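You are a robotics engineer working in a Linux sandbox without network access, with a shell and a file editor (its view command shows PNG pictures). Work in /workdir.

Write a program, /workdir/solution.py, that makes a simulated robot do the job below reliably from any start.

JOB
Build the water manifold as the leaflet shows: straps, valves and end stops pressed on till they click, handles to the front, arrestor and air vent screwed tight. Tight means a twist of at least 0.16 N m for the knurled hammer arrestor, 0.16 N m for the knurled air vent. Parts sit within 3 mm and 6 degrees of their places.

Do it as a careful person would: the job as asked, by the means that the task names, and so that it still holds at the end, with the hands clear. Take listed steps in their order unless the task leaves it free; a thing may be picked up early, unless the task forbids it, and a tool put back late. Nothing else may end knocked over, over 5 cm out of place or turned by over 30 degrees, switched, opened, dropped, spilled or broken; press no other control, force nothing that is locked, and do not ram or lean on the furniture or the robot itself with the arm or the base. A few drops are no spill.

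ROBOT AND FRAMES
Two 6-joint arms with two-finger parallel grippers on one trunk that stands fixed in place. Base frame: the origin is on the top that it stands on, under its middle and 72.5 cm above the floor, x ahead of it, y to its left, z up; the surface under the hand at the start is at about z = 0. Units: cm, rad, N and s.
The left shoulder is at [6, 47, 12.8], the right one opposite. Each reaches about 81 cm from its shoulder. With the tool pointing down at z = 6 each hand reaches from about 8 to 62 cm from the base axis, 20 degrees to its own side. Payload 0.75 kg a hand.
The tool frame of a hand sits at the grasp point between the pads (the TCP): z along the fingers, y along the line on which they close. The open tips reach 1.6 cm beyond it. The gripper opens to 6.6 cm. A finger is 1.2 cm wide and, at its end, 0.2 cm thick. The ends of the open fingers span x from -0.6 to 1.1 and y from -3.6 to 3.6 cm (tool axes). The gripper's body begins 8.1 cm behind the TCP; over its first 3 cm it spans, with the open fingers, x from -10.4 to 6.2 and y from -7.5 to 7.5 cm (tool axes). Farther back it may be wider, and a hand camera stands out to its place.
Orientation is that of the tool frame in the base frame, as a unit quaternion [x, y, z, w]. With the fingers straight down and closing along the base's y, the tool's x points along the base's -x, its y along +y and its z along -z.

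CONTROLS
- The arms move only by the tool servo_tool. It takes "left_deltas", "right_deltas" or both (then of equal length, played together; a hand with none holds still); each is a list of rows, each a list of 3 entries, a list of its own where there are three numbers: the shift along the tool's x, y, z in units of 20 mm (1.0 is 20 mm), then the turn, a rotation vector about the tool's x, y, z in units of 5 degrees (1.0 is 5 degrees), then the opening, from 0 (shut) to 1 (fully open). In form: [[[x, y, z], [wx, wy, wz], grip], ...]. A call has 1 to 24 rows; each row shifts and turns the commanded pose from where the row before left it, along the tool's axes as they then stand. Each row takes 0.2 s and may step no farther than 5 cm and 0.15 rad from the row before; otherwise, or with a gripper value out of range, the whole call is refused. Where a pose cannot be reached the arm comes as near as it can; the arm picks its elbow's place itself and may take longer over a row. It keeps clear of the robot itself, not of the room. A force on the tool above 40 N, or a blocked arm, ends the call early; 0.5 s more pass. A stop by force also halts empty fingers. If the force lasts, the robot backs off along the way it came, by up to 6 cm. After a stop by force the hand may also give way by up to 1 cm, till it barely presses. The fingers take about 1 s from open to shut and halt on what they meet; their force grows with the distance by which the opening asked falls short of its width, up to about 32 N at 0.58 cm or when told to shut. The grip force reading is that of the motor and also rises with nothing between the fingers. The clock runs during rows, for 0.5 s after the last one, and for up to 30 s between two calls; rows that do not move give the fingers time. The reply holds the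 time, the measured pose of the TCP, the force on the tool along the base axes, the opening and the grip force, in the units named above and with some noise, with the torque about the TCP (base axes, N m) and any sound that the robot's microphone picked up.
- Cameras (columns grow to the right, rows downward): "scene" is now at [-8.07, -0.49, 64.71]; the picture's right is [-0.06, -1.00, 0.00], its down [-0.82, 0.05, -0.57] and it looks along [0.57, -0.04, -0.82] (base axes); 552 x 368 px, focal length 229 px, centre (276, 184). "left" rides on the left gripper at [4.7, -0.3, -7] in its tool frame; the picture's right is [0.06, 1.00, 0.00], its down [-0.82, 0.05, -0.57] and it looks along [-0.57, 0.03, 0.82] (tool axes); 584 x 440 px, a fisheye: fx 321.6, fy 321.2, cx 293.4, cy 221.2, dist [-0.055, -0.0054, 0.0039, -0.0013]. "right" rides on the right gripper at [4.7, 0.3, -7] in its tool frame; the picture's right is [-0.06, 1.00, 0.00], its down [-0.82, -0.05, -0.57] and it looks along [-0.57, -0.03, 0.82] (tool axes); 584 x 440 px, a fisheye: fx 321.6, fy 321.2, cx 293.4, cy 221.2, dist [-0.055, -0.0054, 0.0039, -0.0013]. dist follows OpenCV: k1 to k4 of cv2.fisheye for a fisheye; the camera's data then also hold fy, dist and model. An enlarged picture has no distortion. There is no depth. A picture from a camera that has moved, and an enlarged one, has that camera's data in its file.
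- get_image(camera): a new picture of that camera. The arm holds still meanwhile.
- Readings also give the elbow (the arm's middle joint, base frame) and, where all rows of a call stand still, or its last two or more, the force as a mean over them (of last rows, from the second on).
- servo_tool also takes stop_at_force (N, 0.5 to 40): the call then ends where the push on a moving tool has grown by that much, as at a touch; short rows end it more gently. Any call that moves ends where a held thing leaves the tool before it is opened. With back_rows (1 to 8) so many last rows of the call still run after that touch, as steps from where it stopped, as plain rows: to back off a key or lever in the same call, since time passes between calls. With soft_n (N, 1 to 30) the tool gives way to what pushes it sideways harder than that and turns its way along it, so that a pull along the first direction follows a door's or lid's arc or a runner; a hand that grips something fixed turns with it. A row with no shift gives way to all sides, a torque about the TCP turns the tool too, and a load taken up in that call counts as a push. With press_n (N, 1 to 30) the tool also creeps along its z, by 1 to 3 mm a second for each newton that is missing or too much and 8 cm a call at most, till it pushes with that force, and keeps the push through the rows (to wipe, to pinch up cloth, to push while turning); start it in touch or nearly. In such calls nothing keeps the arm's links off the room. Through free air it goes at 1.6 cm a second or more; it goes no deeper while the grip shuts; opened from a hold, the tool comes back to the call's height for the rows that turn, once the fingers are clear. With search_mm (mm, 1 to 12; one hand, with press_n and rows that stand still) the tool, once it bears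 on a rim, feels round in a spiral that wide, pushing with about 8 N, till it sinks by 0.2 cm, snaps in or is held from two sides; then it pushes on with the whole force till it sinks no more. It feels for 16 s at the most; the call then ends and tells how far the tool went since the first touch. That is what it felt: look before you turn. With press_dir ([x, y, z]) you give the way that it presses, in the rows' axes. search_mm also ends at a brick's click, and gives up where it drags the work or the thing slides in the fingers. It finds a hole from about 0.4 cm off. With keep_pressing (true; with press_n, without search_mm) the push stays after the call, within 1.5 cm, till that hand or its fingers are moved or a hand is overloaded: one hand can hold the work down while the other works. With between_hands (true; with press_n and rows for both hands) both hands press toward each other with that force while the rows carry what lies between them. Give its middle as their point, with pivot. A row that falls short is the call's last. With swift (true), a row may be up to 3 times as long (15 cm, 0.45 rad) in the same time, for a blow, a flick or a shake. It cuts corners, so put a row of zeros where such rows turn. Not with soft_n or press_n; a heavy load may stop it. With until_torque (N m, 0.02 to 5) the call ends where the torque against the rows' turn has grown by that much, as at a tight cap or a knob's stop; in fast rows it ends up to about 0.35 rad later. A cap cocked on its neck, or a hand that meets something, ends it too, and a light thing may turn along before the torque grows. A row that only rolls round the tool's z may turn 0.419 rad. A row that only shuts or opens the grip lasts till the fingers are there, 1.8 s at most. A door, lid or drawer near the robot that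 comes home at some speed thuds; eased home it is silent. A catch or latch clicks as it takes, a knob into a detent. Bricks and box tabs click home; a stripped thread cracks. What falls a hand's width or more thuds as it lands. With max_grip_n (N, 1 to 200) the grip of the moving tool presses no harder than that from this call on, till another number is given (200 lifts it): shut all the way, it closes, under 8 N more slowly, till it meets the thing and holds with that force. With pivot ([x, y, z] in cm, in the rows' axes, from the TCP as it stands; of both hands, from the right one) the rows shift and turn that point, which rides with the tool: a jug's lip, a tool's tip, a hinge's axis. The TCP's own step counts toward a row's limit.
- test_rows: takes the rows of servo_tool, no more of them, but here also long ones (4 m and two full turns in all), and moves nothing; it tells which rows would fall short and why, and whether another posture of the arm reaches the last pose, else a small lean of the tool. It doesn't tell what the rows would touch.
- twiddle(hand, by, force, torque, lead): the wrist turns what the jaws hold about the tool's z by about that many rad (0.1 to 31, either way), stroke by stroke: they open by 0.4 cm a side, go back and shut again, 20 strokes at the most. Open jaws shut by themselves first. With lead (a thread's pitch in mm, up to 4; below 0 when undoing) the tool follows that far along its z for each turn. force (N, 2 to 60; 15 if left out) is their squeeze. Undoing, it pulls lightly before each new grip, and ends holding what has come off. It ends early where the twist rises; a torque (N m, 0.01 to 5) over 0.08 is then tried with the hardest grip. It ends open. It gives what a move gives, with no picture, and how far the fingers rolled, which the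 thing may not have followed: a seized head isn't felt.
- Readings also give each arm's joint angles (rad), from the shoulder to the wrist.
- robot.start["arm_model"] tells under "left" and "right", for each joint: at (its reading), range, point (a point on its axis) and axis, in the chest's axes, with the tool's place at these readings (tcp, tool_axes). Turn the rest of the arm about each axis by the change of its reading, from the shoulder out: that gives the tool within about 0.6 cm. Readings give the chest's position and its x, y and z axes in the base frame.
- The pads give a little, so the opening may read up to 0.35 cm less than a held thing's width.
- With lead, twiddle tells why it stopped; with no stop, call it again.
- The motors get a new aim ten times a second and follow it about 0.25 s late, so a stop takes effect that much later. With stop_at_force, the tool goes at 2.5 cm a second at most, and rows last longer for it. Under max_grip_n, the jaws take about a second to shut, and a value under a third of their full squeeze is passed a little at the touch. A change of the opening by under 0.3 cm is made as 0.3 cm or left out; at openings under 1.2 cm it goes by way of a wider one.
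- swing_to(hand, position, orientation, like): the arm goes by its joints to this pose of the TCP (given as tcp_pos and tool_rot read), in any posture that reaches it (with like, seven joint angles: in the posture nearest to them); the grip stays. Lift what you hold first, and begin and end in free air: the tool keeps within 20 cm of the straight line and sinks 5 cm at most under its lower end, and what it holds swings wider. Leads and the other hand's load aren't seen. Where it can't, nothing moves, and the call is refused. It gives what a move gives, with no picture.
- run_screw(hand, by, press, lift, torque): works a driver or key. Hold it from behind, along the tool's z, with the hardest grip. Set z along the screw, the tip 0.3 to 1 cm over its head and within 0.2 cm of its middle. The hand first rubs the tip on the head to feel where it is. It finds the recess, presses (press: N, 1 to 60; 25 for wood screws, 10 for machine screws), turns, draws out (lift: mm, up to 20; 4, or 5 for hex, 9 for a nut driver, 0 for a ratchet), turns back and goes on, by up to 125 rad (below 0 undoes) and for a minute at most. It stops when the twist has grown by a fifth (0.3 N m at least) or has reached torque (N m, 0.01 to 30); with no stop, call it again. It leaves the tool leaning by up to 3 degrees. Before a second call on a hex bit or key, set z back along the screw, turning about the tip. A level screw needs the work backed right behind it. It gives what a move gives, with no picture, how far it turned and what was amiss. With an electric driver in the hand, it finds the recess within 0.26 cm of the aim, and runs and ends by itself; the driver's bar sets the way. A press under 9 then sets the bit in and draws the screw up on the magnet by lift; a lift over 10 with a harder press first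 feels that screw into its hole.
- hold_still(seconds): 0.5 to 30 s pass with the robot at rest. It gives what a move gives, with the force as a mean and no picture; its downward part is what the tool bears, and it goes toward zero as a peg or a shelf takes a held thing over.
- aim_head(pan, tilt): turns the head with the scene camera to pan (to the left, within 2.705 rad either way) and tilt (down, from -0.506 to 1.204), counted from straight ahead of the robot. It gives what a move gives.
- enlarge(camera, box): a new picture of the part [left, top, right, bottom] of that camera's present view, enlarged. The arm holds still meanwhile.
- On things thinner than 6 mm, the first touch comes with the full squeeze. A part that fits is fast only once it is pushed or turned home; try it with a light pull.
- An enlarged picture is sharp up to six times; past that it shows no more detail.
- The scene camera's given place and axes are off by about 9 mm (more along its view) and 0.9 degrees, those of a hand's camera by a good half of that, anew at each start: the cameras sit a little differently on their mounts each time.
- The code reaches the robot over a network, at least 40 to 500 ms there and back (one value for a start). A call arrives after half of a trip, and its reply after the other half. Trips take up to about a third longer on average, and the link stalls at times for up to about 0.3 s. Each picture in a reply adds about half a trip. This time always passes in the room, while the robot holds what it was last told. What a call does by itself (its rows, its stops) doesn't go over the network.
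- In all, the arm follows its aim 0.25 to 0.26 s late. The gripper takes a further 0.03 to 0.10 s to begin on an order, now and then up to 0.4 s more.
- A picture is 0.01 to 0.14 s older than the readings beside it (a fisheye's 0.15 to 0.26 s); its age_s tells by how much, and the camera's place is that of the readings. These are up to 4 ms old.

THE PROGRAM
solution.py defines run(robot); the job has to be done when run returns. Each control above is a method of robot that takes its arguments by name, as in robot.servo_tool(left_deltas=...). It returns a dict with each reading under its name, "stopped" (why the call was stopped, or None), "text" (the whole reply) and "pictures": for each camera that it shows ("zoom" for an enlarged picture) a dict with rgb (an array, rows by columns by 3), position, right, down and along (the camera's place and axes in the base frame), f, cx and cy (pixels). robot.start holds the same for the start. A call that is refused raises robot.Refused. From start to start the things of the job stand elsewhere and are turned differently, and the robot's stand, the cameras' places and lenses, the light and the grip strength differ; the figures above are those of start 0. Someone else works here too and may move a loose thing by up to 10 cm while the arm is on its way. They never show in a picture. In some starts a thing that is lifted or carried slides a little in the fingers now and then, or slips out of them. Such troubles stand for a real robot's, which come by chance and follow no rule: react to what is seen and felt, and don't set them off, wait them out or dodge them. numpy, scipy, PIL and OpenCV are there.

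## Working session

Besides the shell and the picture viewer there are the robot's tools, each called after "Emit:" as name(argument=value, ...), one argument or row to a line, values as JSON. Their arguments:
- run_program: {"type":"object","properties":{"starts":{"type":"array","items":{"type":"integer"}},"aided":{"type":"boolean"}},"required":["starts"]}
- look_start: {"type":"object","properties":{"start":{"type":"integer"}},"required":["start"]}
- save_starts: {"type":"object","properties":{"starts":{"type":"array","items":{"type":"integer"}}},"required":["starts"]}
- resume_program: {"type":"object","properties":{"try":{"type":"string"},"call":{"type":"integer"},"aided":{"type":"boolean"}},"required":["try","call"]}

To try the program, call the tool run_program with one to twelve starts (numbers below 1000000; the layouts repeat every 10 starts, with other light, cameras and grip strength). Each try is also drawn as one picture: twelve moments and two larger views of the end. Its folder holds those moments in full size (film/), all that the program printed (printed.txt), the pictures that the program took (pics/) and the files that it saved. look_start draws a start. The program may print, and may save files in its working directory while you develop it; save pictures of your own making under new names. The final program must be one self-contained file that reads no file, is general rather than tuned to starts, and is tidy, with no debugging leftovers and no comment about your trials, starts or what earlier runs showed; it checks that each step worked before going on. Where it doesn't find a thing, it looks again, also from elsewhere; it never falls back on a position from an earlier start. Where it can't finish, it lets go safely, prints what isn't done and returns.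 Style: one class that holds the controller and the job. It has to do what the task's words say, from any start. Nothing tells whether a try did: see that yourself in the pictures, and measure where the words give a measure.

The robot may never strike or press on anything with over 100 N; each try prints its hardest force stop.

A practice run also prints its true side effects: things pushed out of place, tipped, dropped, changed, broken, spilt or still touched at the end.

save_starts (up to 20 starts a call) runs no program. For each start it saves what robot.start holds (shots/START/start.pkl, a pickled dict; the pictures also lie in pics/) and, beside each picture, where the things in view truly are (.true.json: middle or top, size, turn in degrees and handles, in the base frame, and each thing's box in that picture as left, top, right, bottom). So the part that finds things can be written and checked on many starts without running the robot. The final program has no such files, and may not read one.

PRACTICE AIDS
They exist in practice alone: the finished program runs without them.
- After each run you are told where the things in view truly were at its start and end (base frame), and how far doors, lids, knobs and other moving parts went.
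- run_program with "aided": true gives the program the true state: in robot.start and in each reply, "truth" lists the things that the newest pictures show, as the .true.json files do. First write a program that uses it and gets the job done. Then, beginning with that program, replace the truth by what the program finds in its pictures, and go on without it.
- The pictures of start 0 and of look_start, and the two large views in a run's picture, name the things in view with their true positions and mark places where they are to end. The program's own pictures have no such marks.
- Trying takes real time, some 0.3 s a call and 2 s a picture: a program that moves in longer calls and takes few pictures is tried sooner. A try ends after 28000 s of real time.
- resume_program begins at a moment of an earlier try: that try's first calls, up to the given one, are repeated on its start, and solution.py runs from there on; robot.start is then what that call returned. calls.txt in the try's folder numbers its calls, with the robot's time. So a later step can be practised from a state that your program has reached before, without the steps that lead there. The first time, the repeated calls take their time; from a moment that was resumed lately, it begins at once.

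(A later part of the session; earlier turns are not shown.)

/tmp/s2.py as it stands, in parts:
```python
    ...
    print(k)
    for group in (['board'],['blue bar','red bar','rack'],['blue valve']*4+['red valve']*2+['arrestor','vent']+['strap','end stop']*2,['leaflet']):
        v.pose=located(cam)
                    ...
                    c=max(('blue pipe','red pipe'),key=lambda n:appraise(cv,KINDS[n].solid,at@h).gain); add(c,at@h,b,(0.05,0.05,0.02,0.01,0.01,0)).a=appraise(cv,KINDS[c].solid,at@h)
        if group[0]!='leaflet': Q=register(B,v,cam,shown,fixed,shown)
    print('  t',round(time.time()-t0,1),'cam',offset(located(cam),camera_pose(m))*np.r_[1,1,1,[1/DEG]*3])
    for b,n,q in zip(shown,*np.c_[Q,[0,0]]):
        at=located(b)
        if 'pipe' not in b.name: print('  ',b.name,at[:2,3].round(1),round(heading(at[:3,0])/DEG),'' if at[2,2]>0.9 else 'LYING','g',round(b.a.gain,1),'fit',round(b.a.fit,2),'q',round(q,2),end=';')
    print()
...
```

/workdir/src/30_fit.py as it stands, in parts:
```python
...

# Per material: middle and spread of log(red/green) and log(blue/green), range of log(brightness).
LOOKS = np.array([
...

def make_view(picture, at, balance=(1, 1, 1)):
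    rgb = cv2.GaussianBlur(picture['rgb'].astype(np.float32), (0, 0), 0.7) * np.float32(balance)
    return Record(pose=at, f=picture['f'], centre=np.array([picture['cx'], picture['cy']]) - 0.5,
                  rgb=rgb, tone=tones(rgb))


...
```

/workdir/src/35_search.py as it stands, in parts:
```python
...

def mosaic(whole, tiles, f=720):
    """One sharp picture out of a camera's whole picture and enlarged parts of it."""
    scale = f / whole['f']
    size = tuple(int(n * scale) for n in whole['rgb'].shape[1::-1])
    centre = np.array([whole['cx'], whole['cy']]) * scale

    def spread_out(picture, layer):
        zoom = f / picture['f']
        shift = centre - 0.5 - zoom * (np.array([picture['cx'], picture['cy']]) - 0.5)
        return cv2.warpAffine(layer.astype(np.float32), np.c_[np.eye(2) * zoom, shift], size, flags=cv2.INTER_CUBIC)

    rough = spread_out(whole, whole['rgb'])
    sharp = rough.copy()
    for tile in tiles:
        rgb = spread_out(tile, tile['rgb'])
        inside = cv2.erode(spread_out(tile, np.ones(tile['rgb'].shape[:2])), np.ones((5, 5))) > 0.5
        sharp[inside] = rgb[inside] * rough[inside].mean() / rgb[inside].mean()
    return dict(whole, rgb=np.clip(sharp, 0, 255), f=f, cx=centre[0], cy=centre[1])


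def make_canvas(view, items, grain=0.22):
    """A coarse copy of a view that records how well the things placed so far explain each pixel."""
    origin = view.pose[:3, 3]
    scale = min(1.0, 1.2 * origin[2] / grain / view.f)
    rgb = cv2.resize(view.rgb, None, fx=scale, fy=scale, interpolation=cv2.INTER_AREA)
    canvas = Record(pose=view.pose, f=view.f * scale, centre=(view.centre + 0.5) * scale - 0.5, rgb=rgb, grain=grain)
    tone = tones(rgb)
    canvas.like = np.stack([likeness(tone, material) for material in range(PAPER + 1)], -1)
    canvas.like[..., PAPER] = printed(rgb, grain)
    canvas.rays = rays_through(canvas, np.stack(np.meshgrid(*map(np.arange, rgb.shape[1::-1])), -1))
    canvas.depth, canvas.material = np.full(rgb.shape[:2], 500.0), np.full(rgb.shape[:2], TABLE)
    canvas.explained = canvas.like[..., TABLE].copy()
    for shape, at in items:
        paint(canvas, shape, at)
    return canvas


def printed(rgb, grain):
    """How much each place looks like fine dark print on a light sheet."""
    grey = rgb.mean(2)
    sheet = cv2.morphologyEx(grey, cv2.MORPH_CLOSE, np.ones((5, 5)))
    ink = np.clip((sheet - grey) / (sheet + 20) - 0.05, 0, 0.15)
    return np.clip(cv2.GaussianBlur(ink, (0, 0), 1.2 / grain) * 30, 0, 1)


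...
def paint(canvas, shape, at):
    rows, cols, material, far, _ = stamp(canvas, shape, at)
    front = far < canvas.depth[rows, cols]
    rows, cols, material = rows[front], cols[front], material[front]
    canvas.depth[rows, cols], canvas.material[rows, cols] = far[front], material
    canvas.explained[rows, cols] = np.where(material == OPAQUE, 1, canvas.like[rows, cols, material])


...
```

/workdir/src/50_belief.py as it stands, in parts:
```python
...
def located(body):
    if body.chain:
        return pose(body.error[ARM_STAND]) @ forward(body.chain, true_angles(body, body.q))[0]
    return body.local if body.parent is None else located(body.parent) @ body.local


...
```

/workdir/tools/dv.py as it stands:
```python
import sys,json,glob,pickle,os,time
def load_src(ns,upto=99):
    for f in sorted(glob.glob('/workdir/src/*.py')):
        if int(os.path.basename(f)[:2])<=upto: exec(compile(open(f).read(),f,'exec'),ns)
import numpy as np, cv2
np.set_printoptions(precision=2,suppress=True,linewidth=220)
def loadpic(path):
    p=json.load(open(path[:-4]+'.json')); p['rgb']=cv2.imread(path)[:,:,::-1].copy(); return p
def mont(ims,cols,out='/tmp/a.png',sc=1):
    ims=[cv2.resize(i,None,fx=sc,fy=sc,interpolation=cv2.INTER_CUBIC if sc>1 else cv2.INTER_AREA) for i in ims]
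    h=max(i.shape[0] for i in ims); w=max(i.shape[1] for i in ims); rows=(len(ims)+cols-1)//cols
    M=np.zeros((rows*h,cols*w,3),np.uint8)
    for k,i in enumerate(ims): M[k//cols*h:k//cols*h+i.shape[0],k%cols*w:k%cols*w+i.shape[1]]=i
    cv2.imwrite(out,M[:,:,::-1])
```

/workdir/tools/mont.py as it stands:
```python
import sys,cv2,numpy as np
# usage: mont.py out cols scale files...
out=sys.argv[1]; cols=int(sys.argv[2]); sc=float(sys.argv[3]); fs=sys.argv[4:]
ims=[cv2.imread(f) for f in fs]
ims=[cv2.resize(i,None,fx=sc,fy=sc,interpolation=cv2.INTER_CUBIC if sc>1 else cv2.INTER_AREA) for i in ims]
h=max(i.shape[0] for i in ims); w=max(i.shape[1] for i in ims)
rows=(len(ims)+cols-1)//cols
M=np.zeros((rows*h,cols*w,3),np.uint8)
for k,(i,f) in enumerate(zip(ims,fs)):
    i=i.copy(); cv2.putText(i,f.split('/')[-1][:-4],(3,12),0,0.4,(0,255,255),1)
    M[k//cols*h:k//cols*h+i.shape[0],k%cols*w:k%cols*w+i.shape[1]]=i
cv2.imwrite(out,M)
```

View /tmp/a.png

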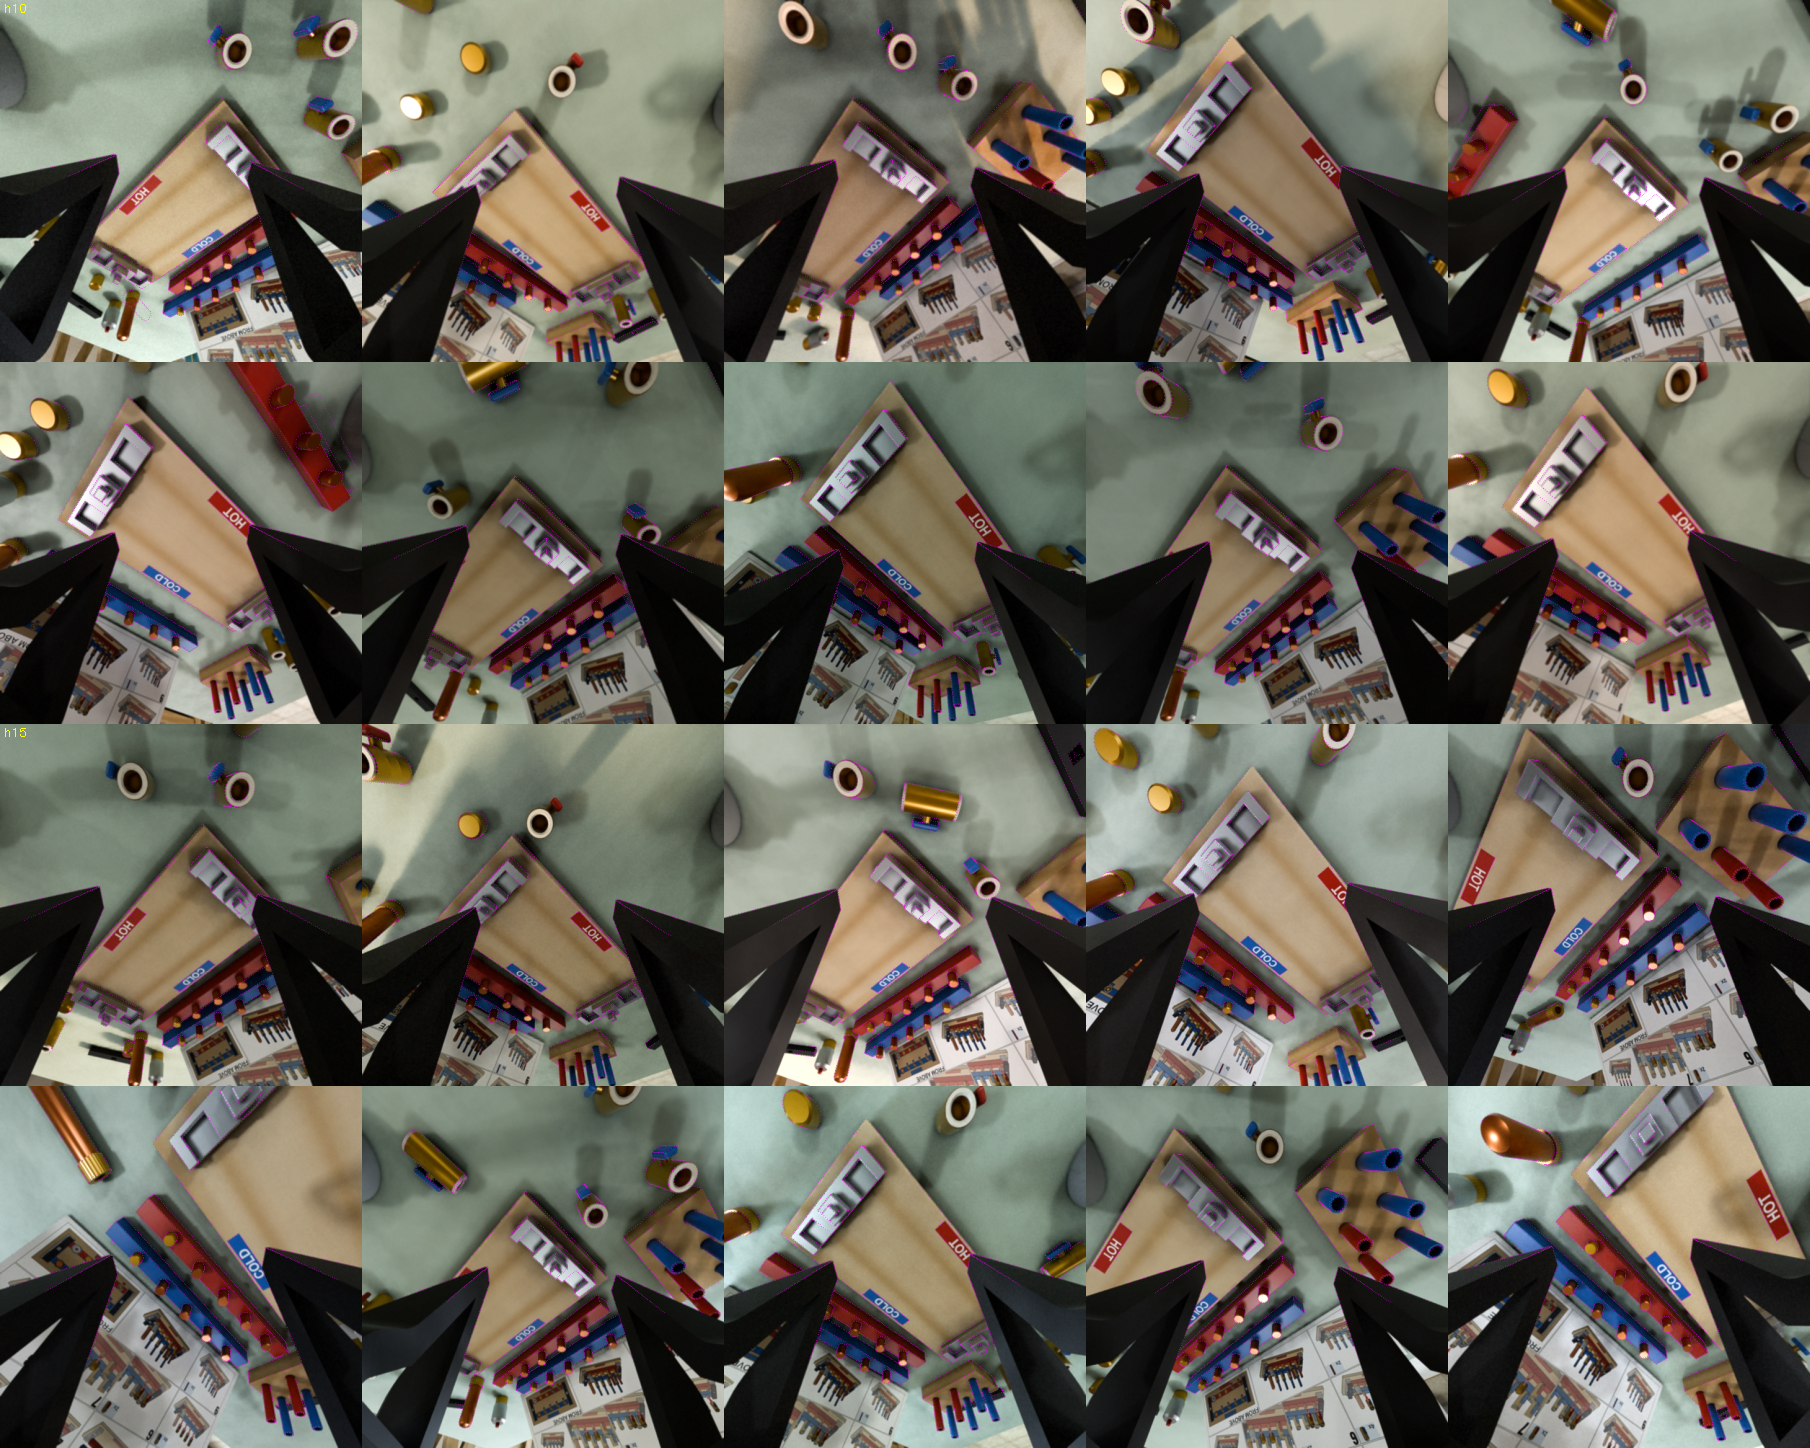

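```bash
cd /workdir && cat > /tmp/c1.py <<'E'
import sys; sys.path.insert(0,'/workdir/tools')
from dv import *
load_src(globals(),50)
S={}
for k in (10,15):
    for a,b in pickle.load(open(f'/tmp/st{k}.pkl','rb')).items(): S.setdefault(a,[]).extend(b)
names='TABLE WOOD STEEL BLUE RED BRASS COPPER BLACK WHITE BORE'.split()
np.set_printoptions(precision=2,suppress=True,linewidth=250)
W=500; im=np.full((2*W,4*W,3),255,np.uint8)
cols=[(0,200,0),(200,150,80),(150,150,255),(0,0,255),(255,0,0),(220,200,0),(255,110,0),(0,0,0),(255,0,255),(100,50,0)]
for i,tag in enumerate('sh'):
  for a,n in enumerate(names):
    x=np.concatenate(S[tag,a]); 
    if len(x)<10: continue
    hsv=cv2.cvtColor(x[None].astype(np.float32),cv2.COLOR_RGB2HSV)[0]; h=(hsv[:,0]+60)%360-60; v=x.max(1); s=(v-x.min(1))/(v+15)
    P=[2,10,50,90,98]; print(tag,n.ljust(6),len(x),'h',np.percentile(h,P).round(),'s',np.percentile(s,P),'v',np.percentile(v,P).round())
    j=np.random.randint(len(x),size=2500)
    for u,w,o in ((np.where(h<70,(h+20)/90*0.75,0.75+(h-70)/230*0.25),s,0),(v/256,s,1)):
        for p,q in zip(u[j],w[j]): cv2.circle(im,(int(np.clip(p,0,1)*(2*W-1))+o*2*W,i*W+int((1-q)*(W-1))),1,cols[a],-1)
cv2.imwrite('/tmp/a.png',im[:,:,::-1])
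E
python3 /tmp/c1.py
```

```text
s TABLE  298572 h [ 47.  78. 112. 135. 166.] s [0.05 0.07 0.09 0.12 0.16] v [ 48.  86. 127. 155. 165.]
s WOOD   53807 h [30. 32. 36. 39. 42.] s [0.22 0.27 0.33 0.44 0.5 ] v [ 48.  78. 132. 158. 164.]
s STEEL  9452 h [ -7.  34. 186. 222. 263.] s [0.01 0.02 0.05 0.19 0.31] v [ 34.  49.  92. 218. 234.]
s BLUE   11347 h [210. 211. 214. 220. 229.] s [0.17 0.41 0.67 0.78 0.82] v [ 12.  26.  69. 125. 159.]
s RED    10383 h [-0.  2.  5.  8. 12.] s [0.25 0.44 0.68 0.77 0.82] v [ 25.  38.  83. 131. 161.]
s BRASS  6002 h [30. 36. 43. 48. 51.] s [0.22 0.41 0.72 0.82 0.85] v [ 31.  42.  68. 181. 238.]
s COPPER 3397 h [  1.  10.  24.  30. 229.] s [0.25 0.49 0.74 0.8  0.83] v [ 20.  37.  68. 143. 203.]
s BLACK  5319 h [-24.  37. 182. 233. 264.] s [0.01 0.03 0.06 0.11 0.16] v [ 2.  6. 35. 53. 66.]
s WHITE  509 h [28. 31. 44. 56. 77.] s [0.04 0.07 0.11 0.16 0.21] v [ 76. 102. 151. 182. 195.]
s BORE   822 h [  0.  10.  19. 226. 231.] s [0.18 0.36 0.59 0.7  0.74] v [ 9. 14. 27. 43. 60.]
h TABLE  606787 h [ 39.  67. 104. 146. 166.] s [0.05 0.07 0.1  0.14 0.31] v [ 40.  68. 112. 148. 163.]
h WOOD   109696 h [28. 32. 35. 40. 44.] s [0.24 0.27 0.33 0.44 0.5 ] v [ 46.  75. 122. 156. 166.]
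h STEEL  28976 h [-21.  32. 161. 216. 265.] s [0.01 0.02 0.06 0.22 0.32] v [ 26.  44.  82. 157. 190.]
h BLUE   20072 h [210. 211. 214. 219. 224.] s [0.24 0.43 0.64 0.77 0.82] v [ 15.  28.  64. 125. 151.]
h RED    19335 h [-0.  3.  6.  8. 11.] s [0.26 0.45 0.67 0.78 0.82] v [ 27.  37.  76. 126. 148.]
h BRASS  15903 h [33. 37. 42. 47. 50.] s [0.33 0.48 0.74 0.83 0.85] v [ 36.  48.  76. 160. 207.]
h COPPER 8198 h [ 4.  9. 23. 29. 31.] s [0.34 0.53 0.73 0.8  0.82] v [ 26.  39.  68. 154. 219.]
h BLACK  74247 h [-30.  14.  52. 189. 245.] s [0.01 0.03 0.09 0.15 0.2 ] v [ 2.  5. 16. 31. 39.]
h WHITE  1772 h [27. 30. 38. 47. 52.] s [0.07 0.09 0.13 0.17 0.21] v [ 96. 116. 148. 184. 189.]
h BORE   2499 h [  0.  12.  22. 225. 237.] s [0.08 0.34 0.62 0.72 0.77] v [ 2.  8. 26. 42. 53.]
```

View /tmp/a.png

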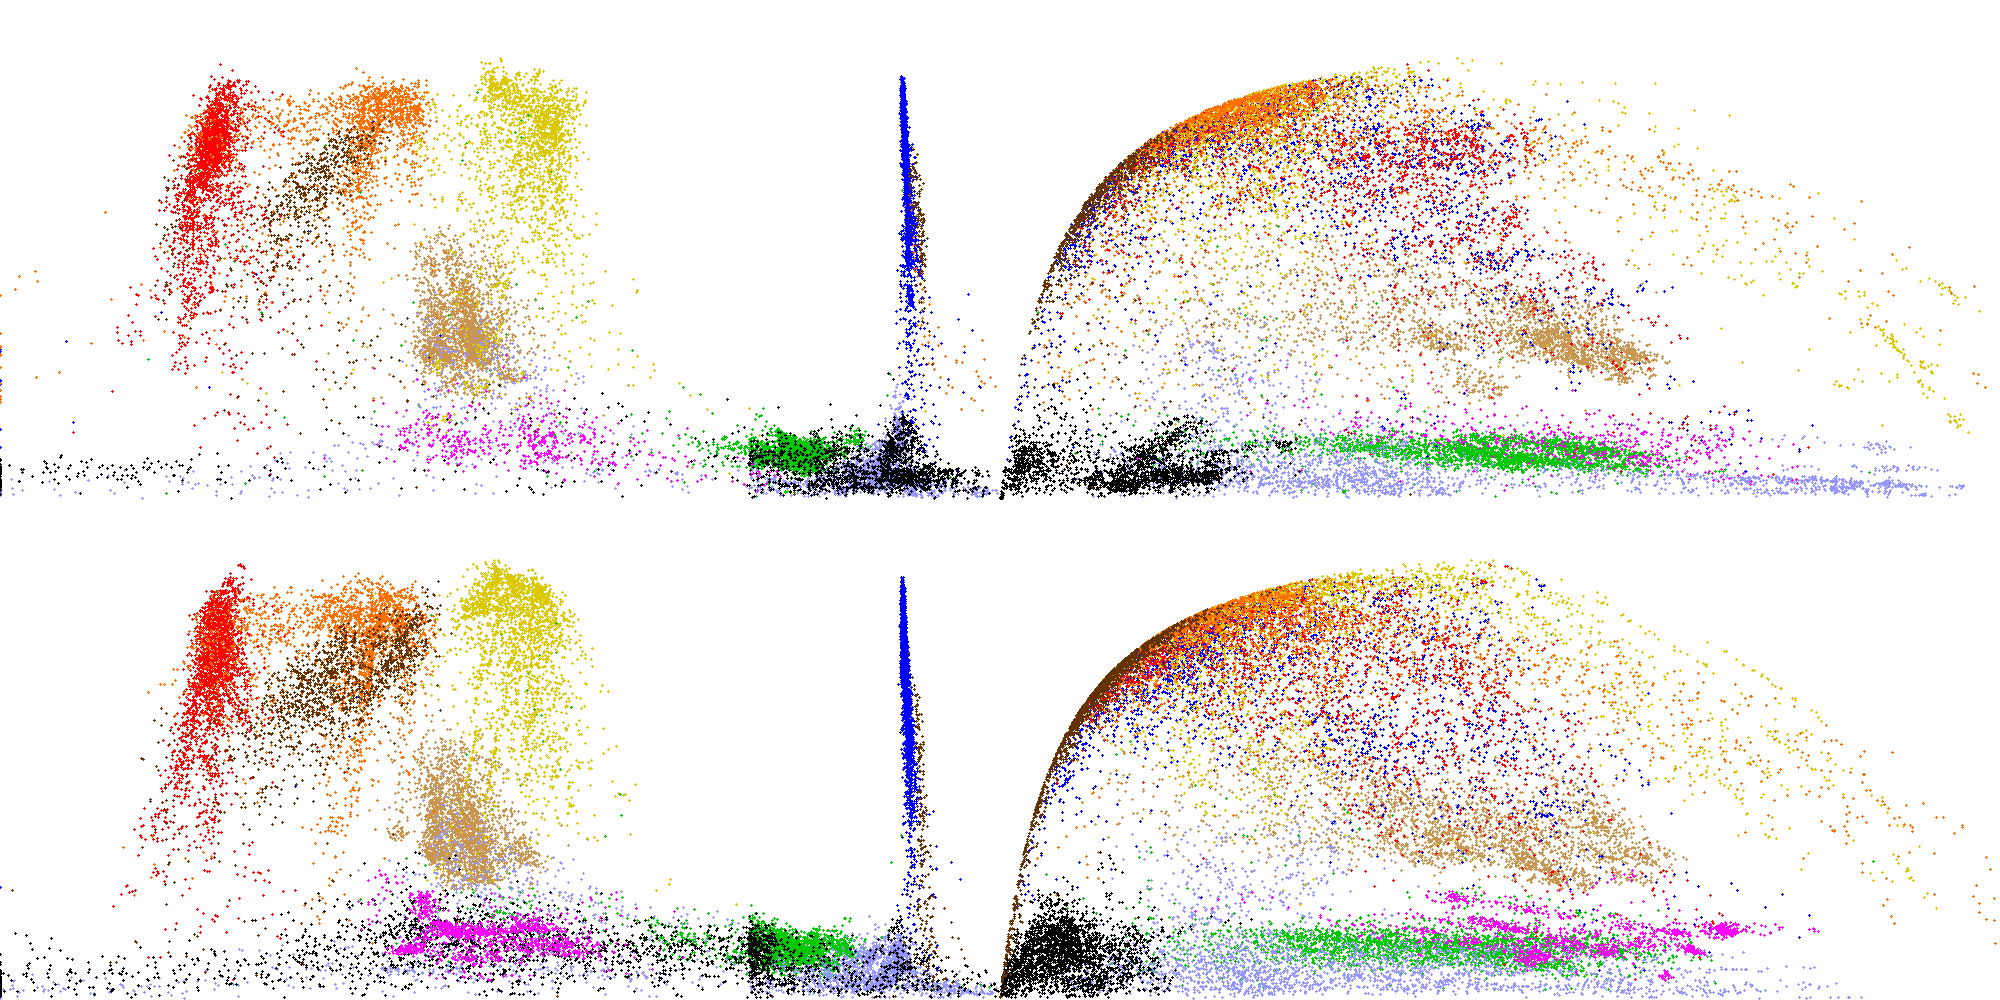

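```bash
cd /workdir && python3 - <<'E'
s=open('src/30_fit.py').read()
a=s.index('# Per material'); b=s.index('def make_view')
s=s[:a]+'''# Per material, from TABLE to PAPER: the middle and half range of its hue, its saturations and its brightnesses.
LOOKS = np.array([(0, 180, 0, 0.19, 72, 999), (36, 8, 0.21, 0.52, 35, 205), (0, 180, 0, 0.2, 45, 999),
                  (216, 14, 0.3, 9, 12, 999), (3, 8, 0.3, 9, 15, 999), (43, 9, 0.5, 9, 25, 999),
                  (22, 9, 0.48, 9, 20, 999), (0, 180, 0, 0.22, 0, 55), (0, 180, 0, 0.24, 95, 999),
                  (0, 180, 0, 9, 0, 48), (0, 180, 0, 9, 0, 999)], np.float32)


def tones(rgb):
    """Hue, saturation and brightness; highlights get back some of the saturation that they lose."""
    rgb = np.ascontiguousarray(rgb, np.float32)
    bright = rgb.max(-1)
    saturation = (bright - rgb.min(-1)) / (bright + 15) * (1 + np.maximum(bright - 175, 0) / 40)
    return np.stack([cv2.cvtColor(rgb, cv2.COLOR_RGB2HSV)[..., 0], saturation, bright], -1)


def likeness(tone, material):
    """How well colours suit materials, from 0 to 1."""
    hue, span, dullest, purest, darkest, brightest = np.moveaxis(LOOKS[material], -1, 0)
    h, s, v = np.moveaxis(tone, -1, 0)
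    away = (np.maximum(np.abs((h - hue + 180) % 360 - 180) - span, 0) / 4) ** 2
    away += ((s - np.clip(s, dullest, purest)) / 0.06) ** 2 + ((v - np.clip(v, darkest, brightest)) / (4 + v / 9)) ** 2
    return 1 / (1 + away)


'''+s[b:]
s=s.replace("def make_view(picture, at, balance=(1, 1, 1)):","def make_view(picture, at):").replace(" * np.float32(balance)","")
open('src/30_fit.py','w').write(s)
s=open('src/35_search.py').read()
s=s.replace("canvas.like[..., PAPER] = printed(rgb, grain)","canvas.like[..., PAPER] = np.maximum(canvas.like[..., TABLE], STRAY) + printed(rgb, grain) - 0.5")
s=s.replace("canvas.explained = canvas.like[..., TABLE].copy()","canvas.explained = np.maximum(canvas.like[..., TABLE], STRAY)")
s=s.replace("np.where(material == OPAQUE, 1, canvas.like[rows, cols, material])","np.where(np.isin(material, (OPAQUE, PAPER)), 1,\n                                            np.maximum(canvas.like[rows, cols, material], STRAY))")
s=s.replace("def mosaic(","STRAY = 0.3  # how well a pixel is explained by something unknown\n\n\ndef mosaic(")
open('src/35_search.py','w').write(s)
E
cat > /tmp/c2.py <<'E'
import sys; sys.path.insert(0,'/workdir/tools')
from dv import *
load_src(globals(),50)
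ims=[]
for k in range(10,20):
    B,cam,shown,fixed,m=pickle.load(open(f'/tmp/sv{k}.pkl','rb')); v=make_view(m,located(cam)); cv=make_canvas(v,[]); c=cv.centre.astype(int)
    rgb=cv.rgb; grey = rgb.mean(2)
    sheet = cv2.morphologyEx(grey, cv2.MORPH_CLOSE, np.ones((5, 5)))
    ink = np.clip((sheet - grey) / (sheet + 20) - 0.05, 0, 0.15)
    im=np.dstack([ink/0.15,printed(rgb,0.22),grey/500])*255
    ims.append(im[max(c[1]-290,0):c[1]+40,c[0]-200:c[0]+200].astype(np.uint8))
mont(ims,5,sc=0.9)
E
python3 /tmp/c2.py
```

```text
(no output)
```

View /tmp/a.png

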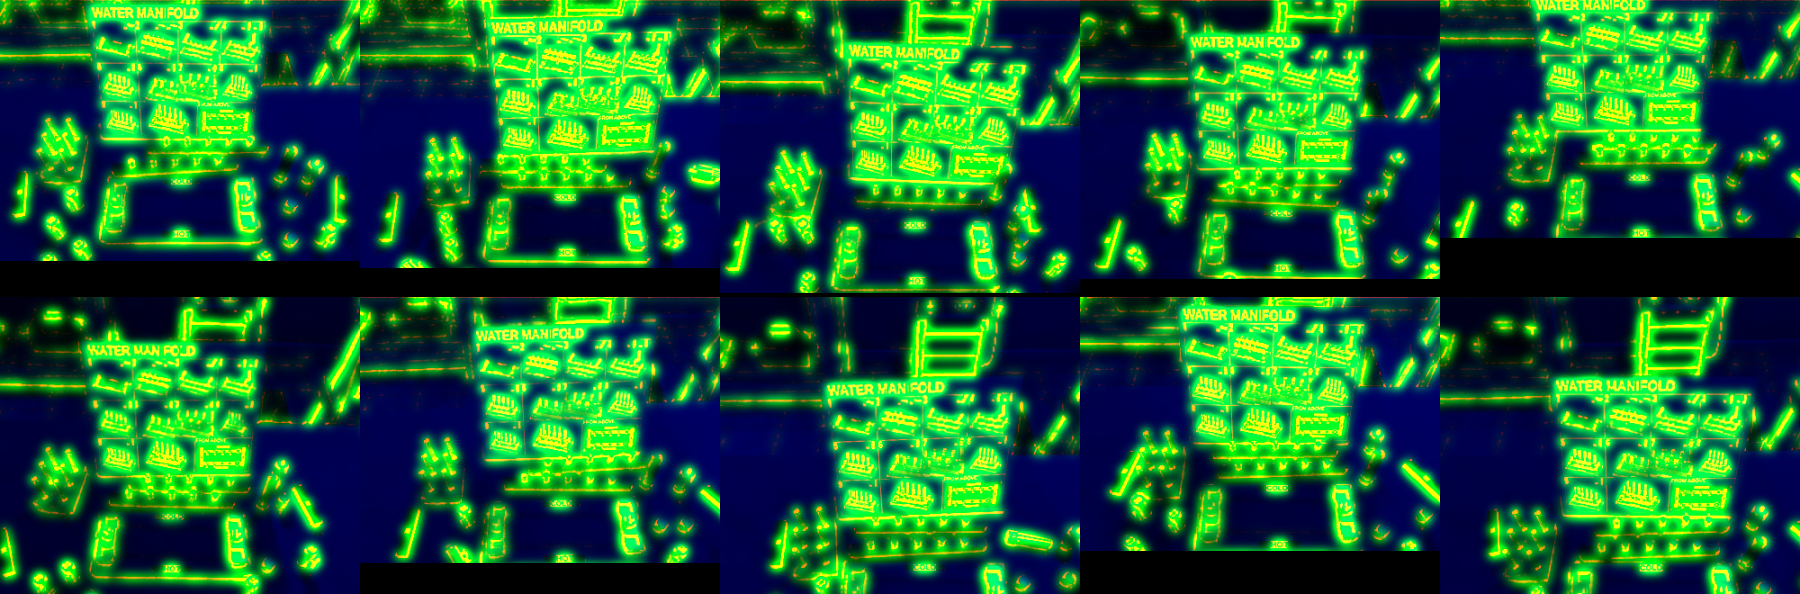

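```bash
cd /workdir && sed -i 's|1.2 / grain) \* 30, 0, 1)|0.9 / grain) * 30, 0, 1)|' src/35_search.py && python3 - <<'E'
s=open('/tmp/s2.py').read()
s=s.replace("['blue valve']*4+['red valve']*2+['arrestor','vent']+['strap','end stop']*2,['leaflet'])","['leaflet'],['blue valve']*4+['red valve']*2+['arrestor','vent']+['strap','end stop']*2)")
s=s.replace("if group[0]!='leaflet': Q=register","Q=register").replace("for b,n,q in zip(shown,*np.c_[Q,[0,0]]):","for b,n,q in zip(shown,*Q):")
s=s.replace("""if 'pipe' not in b.name: print(""","""if 'pipe' not in b.name and (q<0.72 or at[2,2]<0.9 or b.name in('leaflet','vent')): print(""").replace("    print()\n","    print(len(shown))\n")
open('/tmp/s2.py','w').write(s)
E
(python3 /tmp/s2.py 10 11 12 13 14 > /tmp/o1.txt 2>&1 &  python3 /tmp/s2.py 15 16 17 18 19 > /tmp/o2.txt 2>&1; wait); cat /tmp/o1.txt /tmp/o2.txt | cut -c1-1100;  python3 tools/mont.py /tmp/a.png 3 0.65 /tmp/ov1{1,2,3,4,5,6,7,8,0}.png
```

```text
10
  t 17.5 cam [ 0.5  -0.13 -0.87  0.45  0.43  0.03]
   red bar [43.7  1.9] -86  g 85.1 fit 0.97 q 0.66;   leaflet [57.1  2. ] -96  g 507.0 fit 1.15 q 0.63;   arrestor [ 39.8 -24.1] 154 LYING g 16.0 fit 0.87 q 0.73;   vent [ 33.7 -37.2] -15 LYING g 2.6 fit 0.63 q 0.29;20
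11
  t 13.4 cam [-0.15  0.18  0.73  0.11  0.73  0.09]
   board [28.6 -5.6] -90  g 219.0 fit 0.96 q 0.7;   red bar [41.3 -5.9] -90  g 80.4 fit 0.94 q 0.58;   blue bar [46.6 -0.4] -90  g 76.2 fit 0.91 q 0.65;   leaflet [ 52.8 -10.1] -88  g 594.3 fit 1.18 q 0.74;   blue valve [14.6 25. ] 138 LYING g 12.4 fit 0.89 q 0.69;   vent [ 42.2 -27.5] -30 LYING g 1.6 fit 0.86 q 0.41;23
12
  t 15.3 cam [ 0.09  0.13  0.6  -0.99  0.73  0.3 ]
   board [27.9 -4.2] -89  g 301.0 fit 0.97 q 0.71;   red bar [  9.5 -10.9] -91  g 72.3 fit 0.95 q 0.68;   leaflet [51.5 -9.1] -89  g 528.3 fit 1.14 q 0.64;   blue valve [ 8. 19.] 106 LYING g 12.3 fit 0.89 q 0.7;   strap [ 13.1 -38.9] 75  g 9.7 fit 0.95 q 0.55;   end stop [ 31.6 -29.1] 0  g 3.5 fit 0.65 q 0.66;   end stop [ 26.5 -27.5] 0  g 2.8 fit 0.6 q 0.72;   vent [ 3.1 -0.3] 126 LYING g 3.8 fit 0.89 q 0.28;23
13
  t 13.6 cam [ 0.33  0.28 -1.99 -0.5  -0.27  0.22]
   board [27.7 -5. ] -91  g 303.4 fit 0.93 q 0.69;   red bar [40.4 -3.4] -93  g 82.0 fit 0.96 q 0.59;   leaflet [52.8 -4.6] -89  g 442.4 fit 1.12 q 0.72;   blue valve [10.1 17. ] 152 LYING g 12.8 fit 0.9 q 0.75;   vent [ 33.2 -43. ] -34 LYING g 6.6 fit 0.7 q 0.32;   end stop [22.3 26.9] 0  g 2.3 fit 0.55 q 0.55;   blue valve [ 39.7 -28.2] -119  g 1.0 fit 0.73 q 0.45;23
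14
  t 13.0 cam [-0.18  0.06 -0.17 -0.19 -0.19  0.02]
   red bar [40.7 -5.8] -89  g 82.1 fit 0.97 q 0.68;   leaflet [52.8 -0. ] -95  g 424.4 fit 1.12 q 0.62;   blue valve [12.6 20. ] 163 LYING g 11.9 fit 0.86 q 0.74;22
15
  t 18.1 cam [-0.4   0.37  0.09 -1.04 -0.3   0.26]
   board [31.8  1.3] -90  g 314.5 fit 0.95 q 0.67;   red bar [44.6  1.6] -90  g 83.3 fit 0.96 q 0.55;   blue bar [50.  -2.8] -91  g 76.8 fit 0.9 q 0.61;   rack [48.5 30.5] 84  g 63.4 fit 0.71 q 0.7;   leaflet [56.2  0.4] -88  g 362.9 fit 1.05 q 0.68;   vent [23.  22.3] -32 LYING g 9.4 fit 0.71 q 0.22;   end stop [ 25.7 -20.5] 0  g 3.4 fit 0.68 q 0.71;23
16
  t 14.2 cam [-0.57 -0.2   0.83  0.73 -1.2  -0.09]
   red bar [41.9 -6.4] -91  g 81.4 fit 0.96 q 0.69;   blue bar [ 48.3 -12.3] 94  g 80.5 fit 0.92 q 0.66;   leaflet [53.6 -6.1] -89  g 364.0 fit 1.1 q 0.71;   blue valve [18.8 17.2] 124 LYING g 11.2 fit 0.89 q 0.81;   vent [ 35.4 -43.8] -166 LYING g 1.9 fit 0.55 q 0.29;23
17
  t 16.4 cam [-0.91  0.01  1.56  0.17 -0.48 -0.2 ]
   board [18.  -5.2] -90  g 312.8 fit 0.95 q 0.72;   blue bar [37.2 -4.7] -90  g 77.9 fit 0.94 q 0.66;   red bar [30.8 -3.8] -87  g 76.4 fit 0.96 q 0.65;   leaflet [42.6 -4.9] -87  g 342.5 fit 1.1 q 0.72;   arrestor [ 33.8 -25.4] 78 LYING g 21.4 fit 0.92 q 0.66;   vent [ 22.7 -36.2] 30 LYING g 12.8 fit 0.9 q 0.52;   end stop [ 65.8 -50. ] 0  g 6.0 fit 0.7 q 0.25;23
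18
  t 15.1 cam [ 0.23  0.03 -0.2  -0.69  0.3   0.14]
   blue bar [45.9 -4.1] -88  g 81.6 fit 0.94 q 0.61;   red bar [39.9 -5.8] -87  g 80.9 fit 0.96 q 0.58;   leaflet [51.1 -3.6] -90  g 494.5 fit 1.14 q 0.73;   blue valve [5.8 8.4] 91 LYING g 12.0 fit 0.9 q 0.61;   vent [27.5 26.5] -70 LYING g 4.2 fit 0.86 q 0.37;23
19
  t 15.9 cam [-0.5  -0.12  1.2   1.04  0.4  -0.08]
   board [16.8 -5.7] -90  g 334.1 fit 0.96 q 0.68;   blue bar [35.4 -8.8] -88  g 78.1 fit 0.94 q 0.65;   red bar [28.9 -5.4] -89  g 73.9 fit 0.95 q 0.65;   leaflet [40.9 -5.3] -91  g 346.8 fit 1.1 q 0.74;   blue valve [ 5.7 32.9] 48 LYING g 16.1 fit 0.93 q 0.59;   vent [ 21.2 -39.6] 9 LYING g 9.7 fit 0.86 q 0.36;   end stop [17.1 16.9] 122 LYING g 1.8 fit 0.55 q 0.52;   blue valve [ 63.6 -49.6] 57  g 7.4 fit 0.56 q 0.33;   blue valve [ 65.4 -41.9] 57  g 7.8 fit 0.64 q 0.49;23
```

View /tmp/a.png

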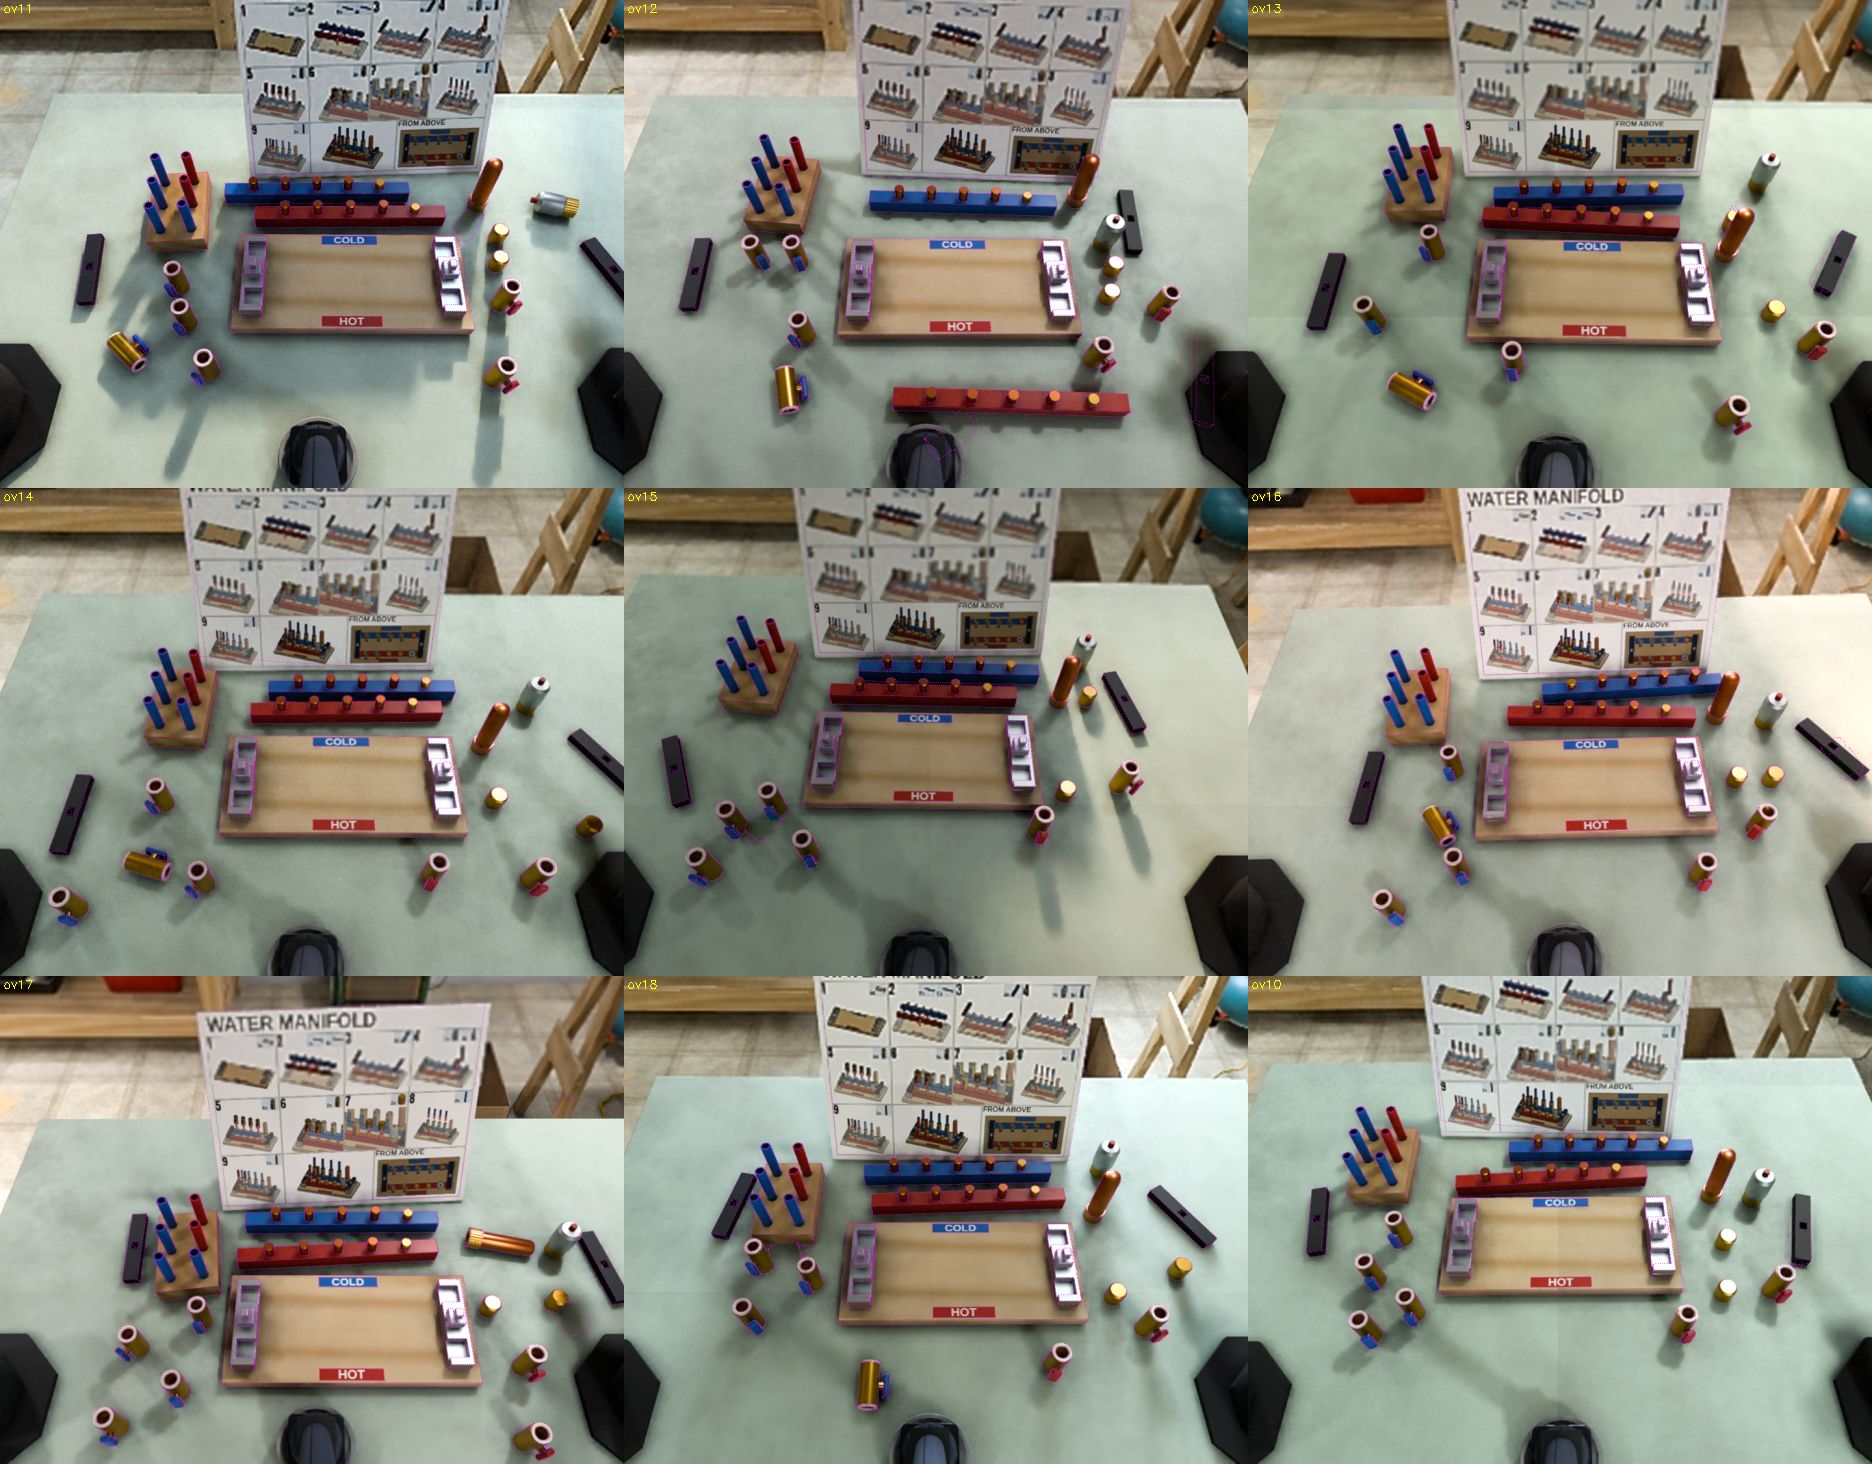

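```bash
cd /workdir && cat > /tmp/c2.py <<'E'
import sys; sys.path.insert(0,'/workdir/tools')
from dv import *
load_src(globals(),50)
ims=[]
for k in (10,12,13,19):
    B,cam,shown,fixed,m=pickle.load(open(f'/tmp/sv{k}.pkl','rb')); v=make_view(m,located(cam)); cv=make_canvas(v,[]); c=cv.centre.astype(int)
    cr=lambda im:np.clip(im,0,255)[c[1]-130:c[1]+50,c[0]+60:c[0]+215].astype(np.uint8)
    L=cv.like*255
    ims+=[cr(cv.rgb*1.2),cr(L[...,[COPPER,BRASS,TABLE]]),cr(L[...,[RED,WOOD,BLACK]])]
mont(ims,6,sc=2)
E
python3 /tmp/c2.py
```

```text
(no output)
```

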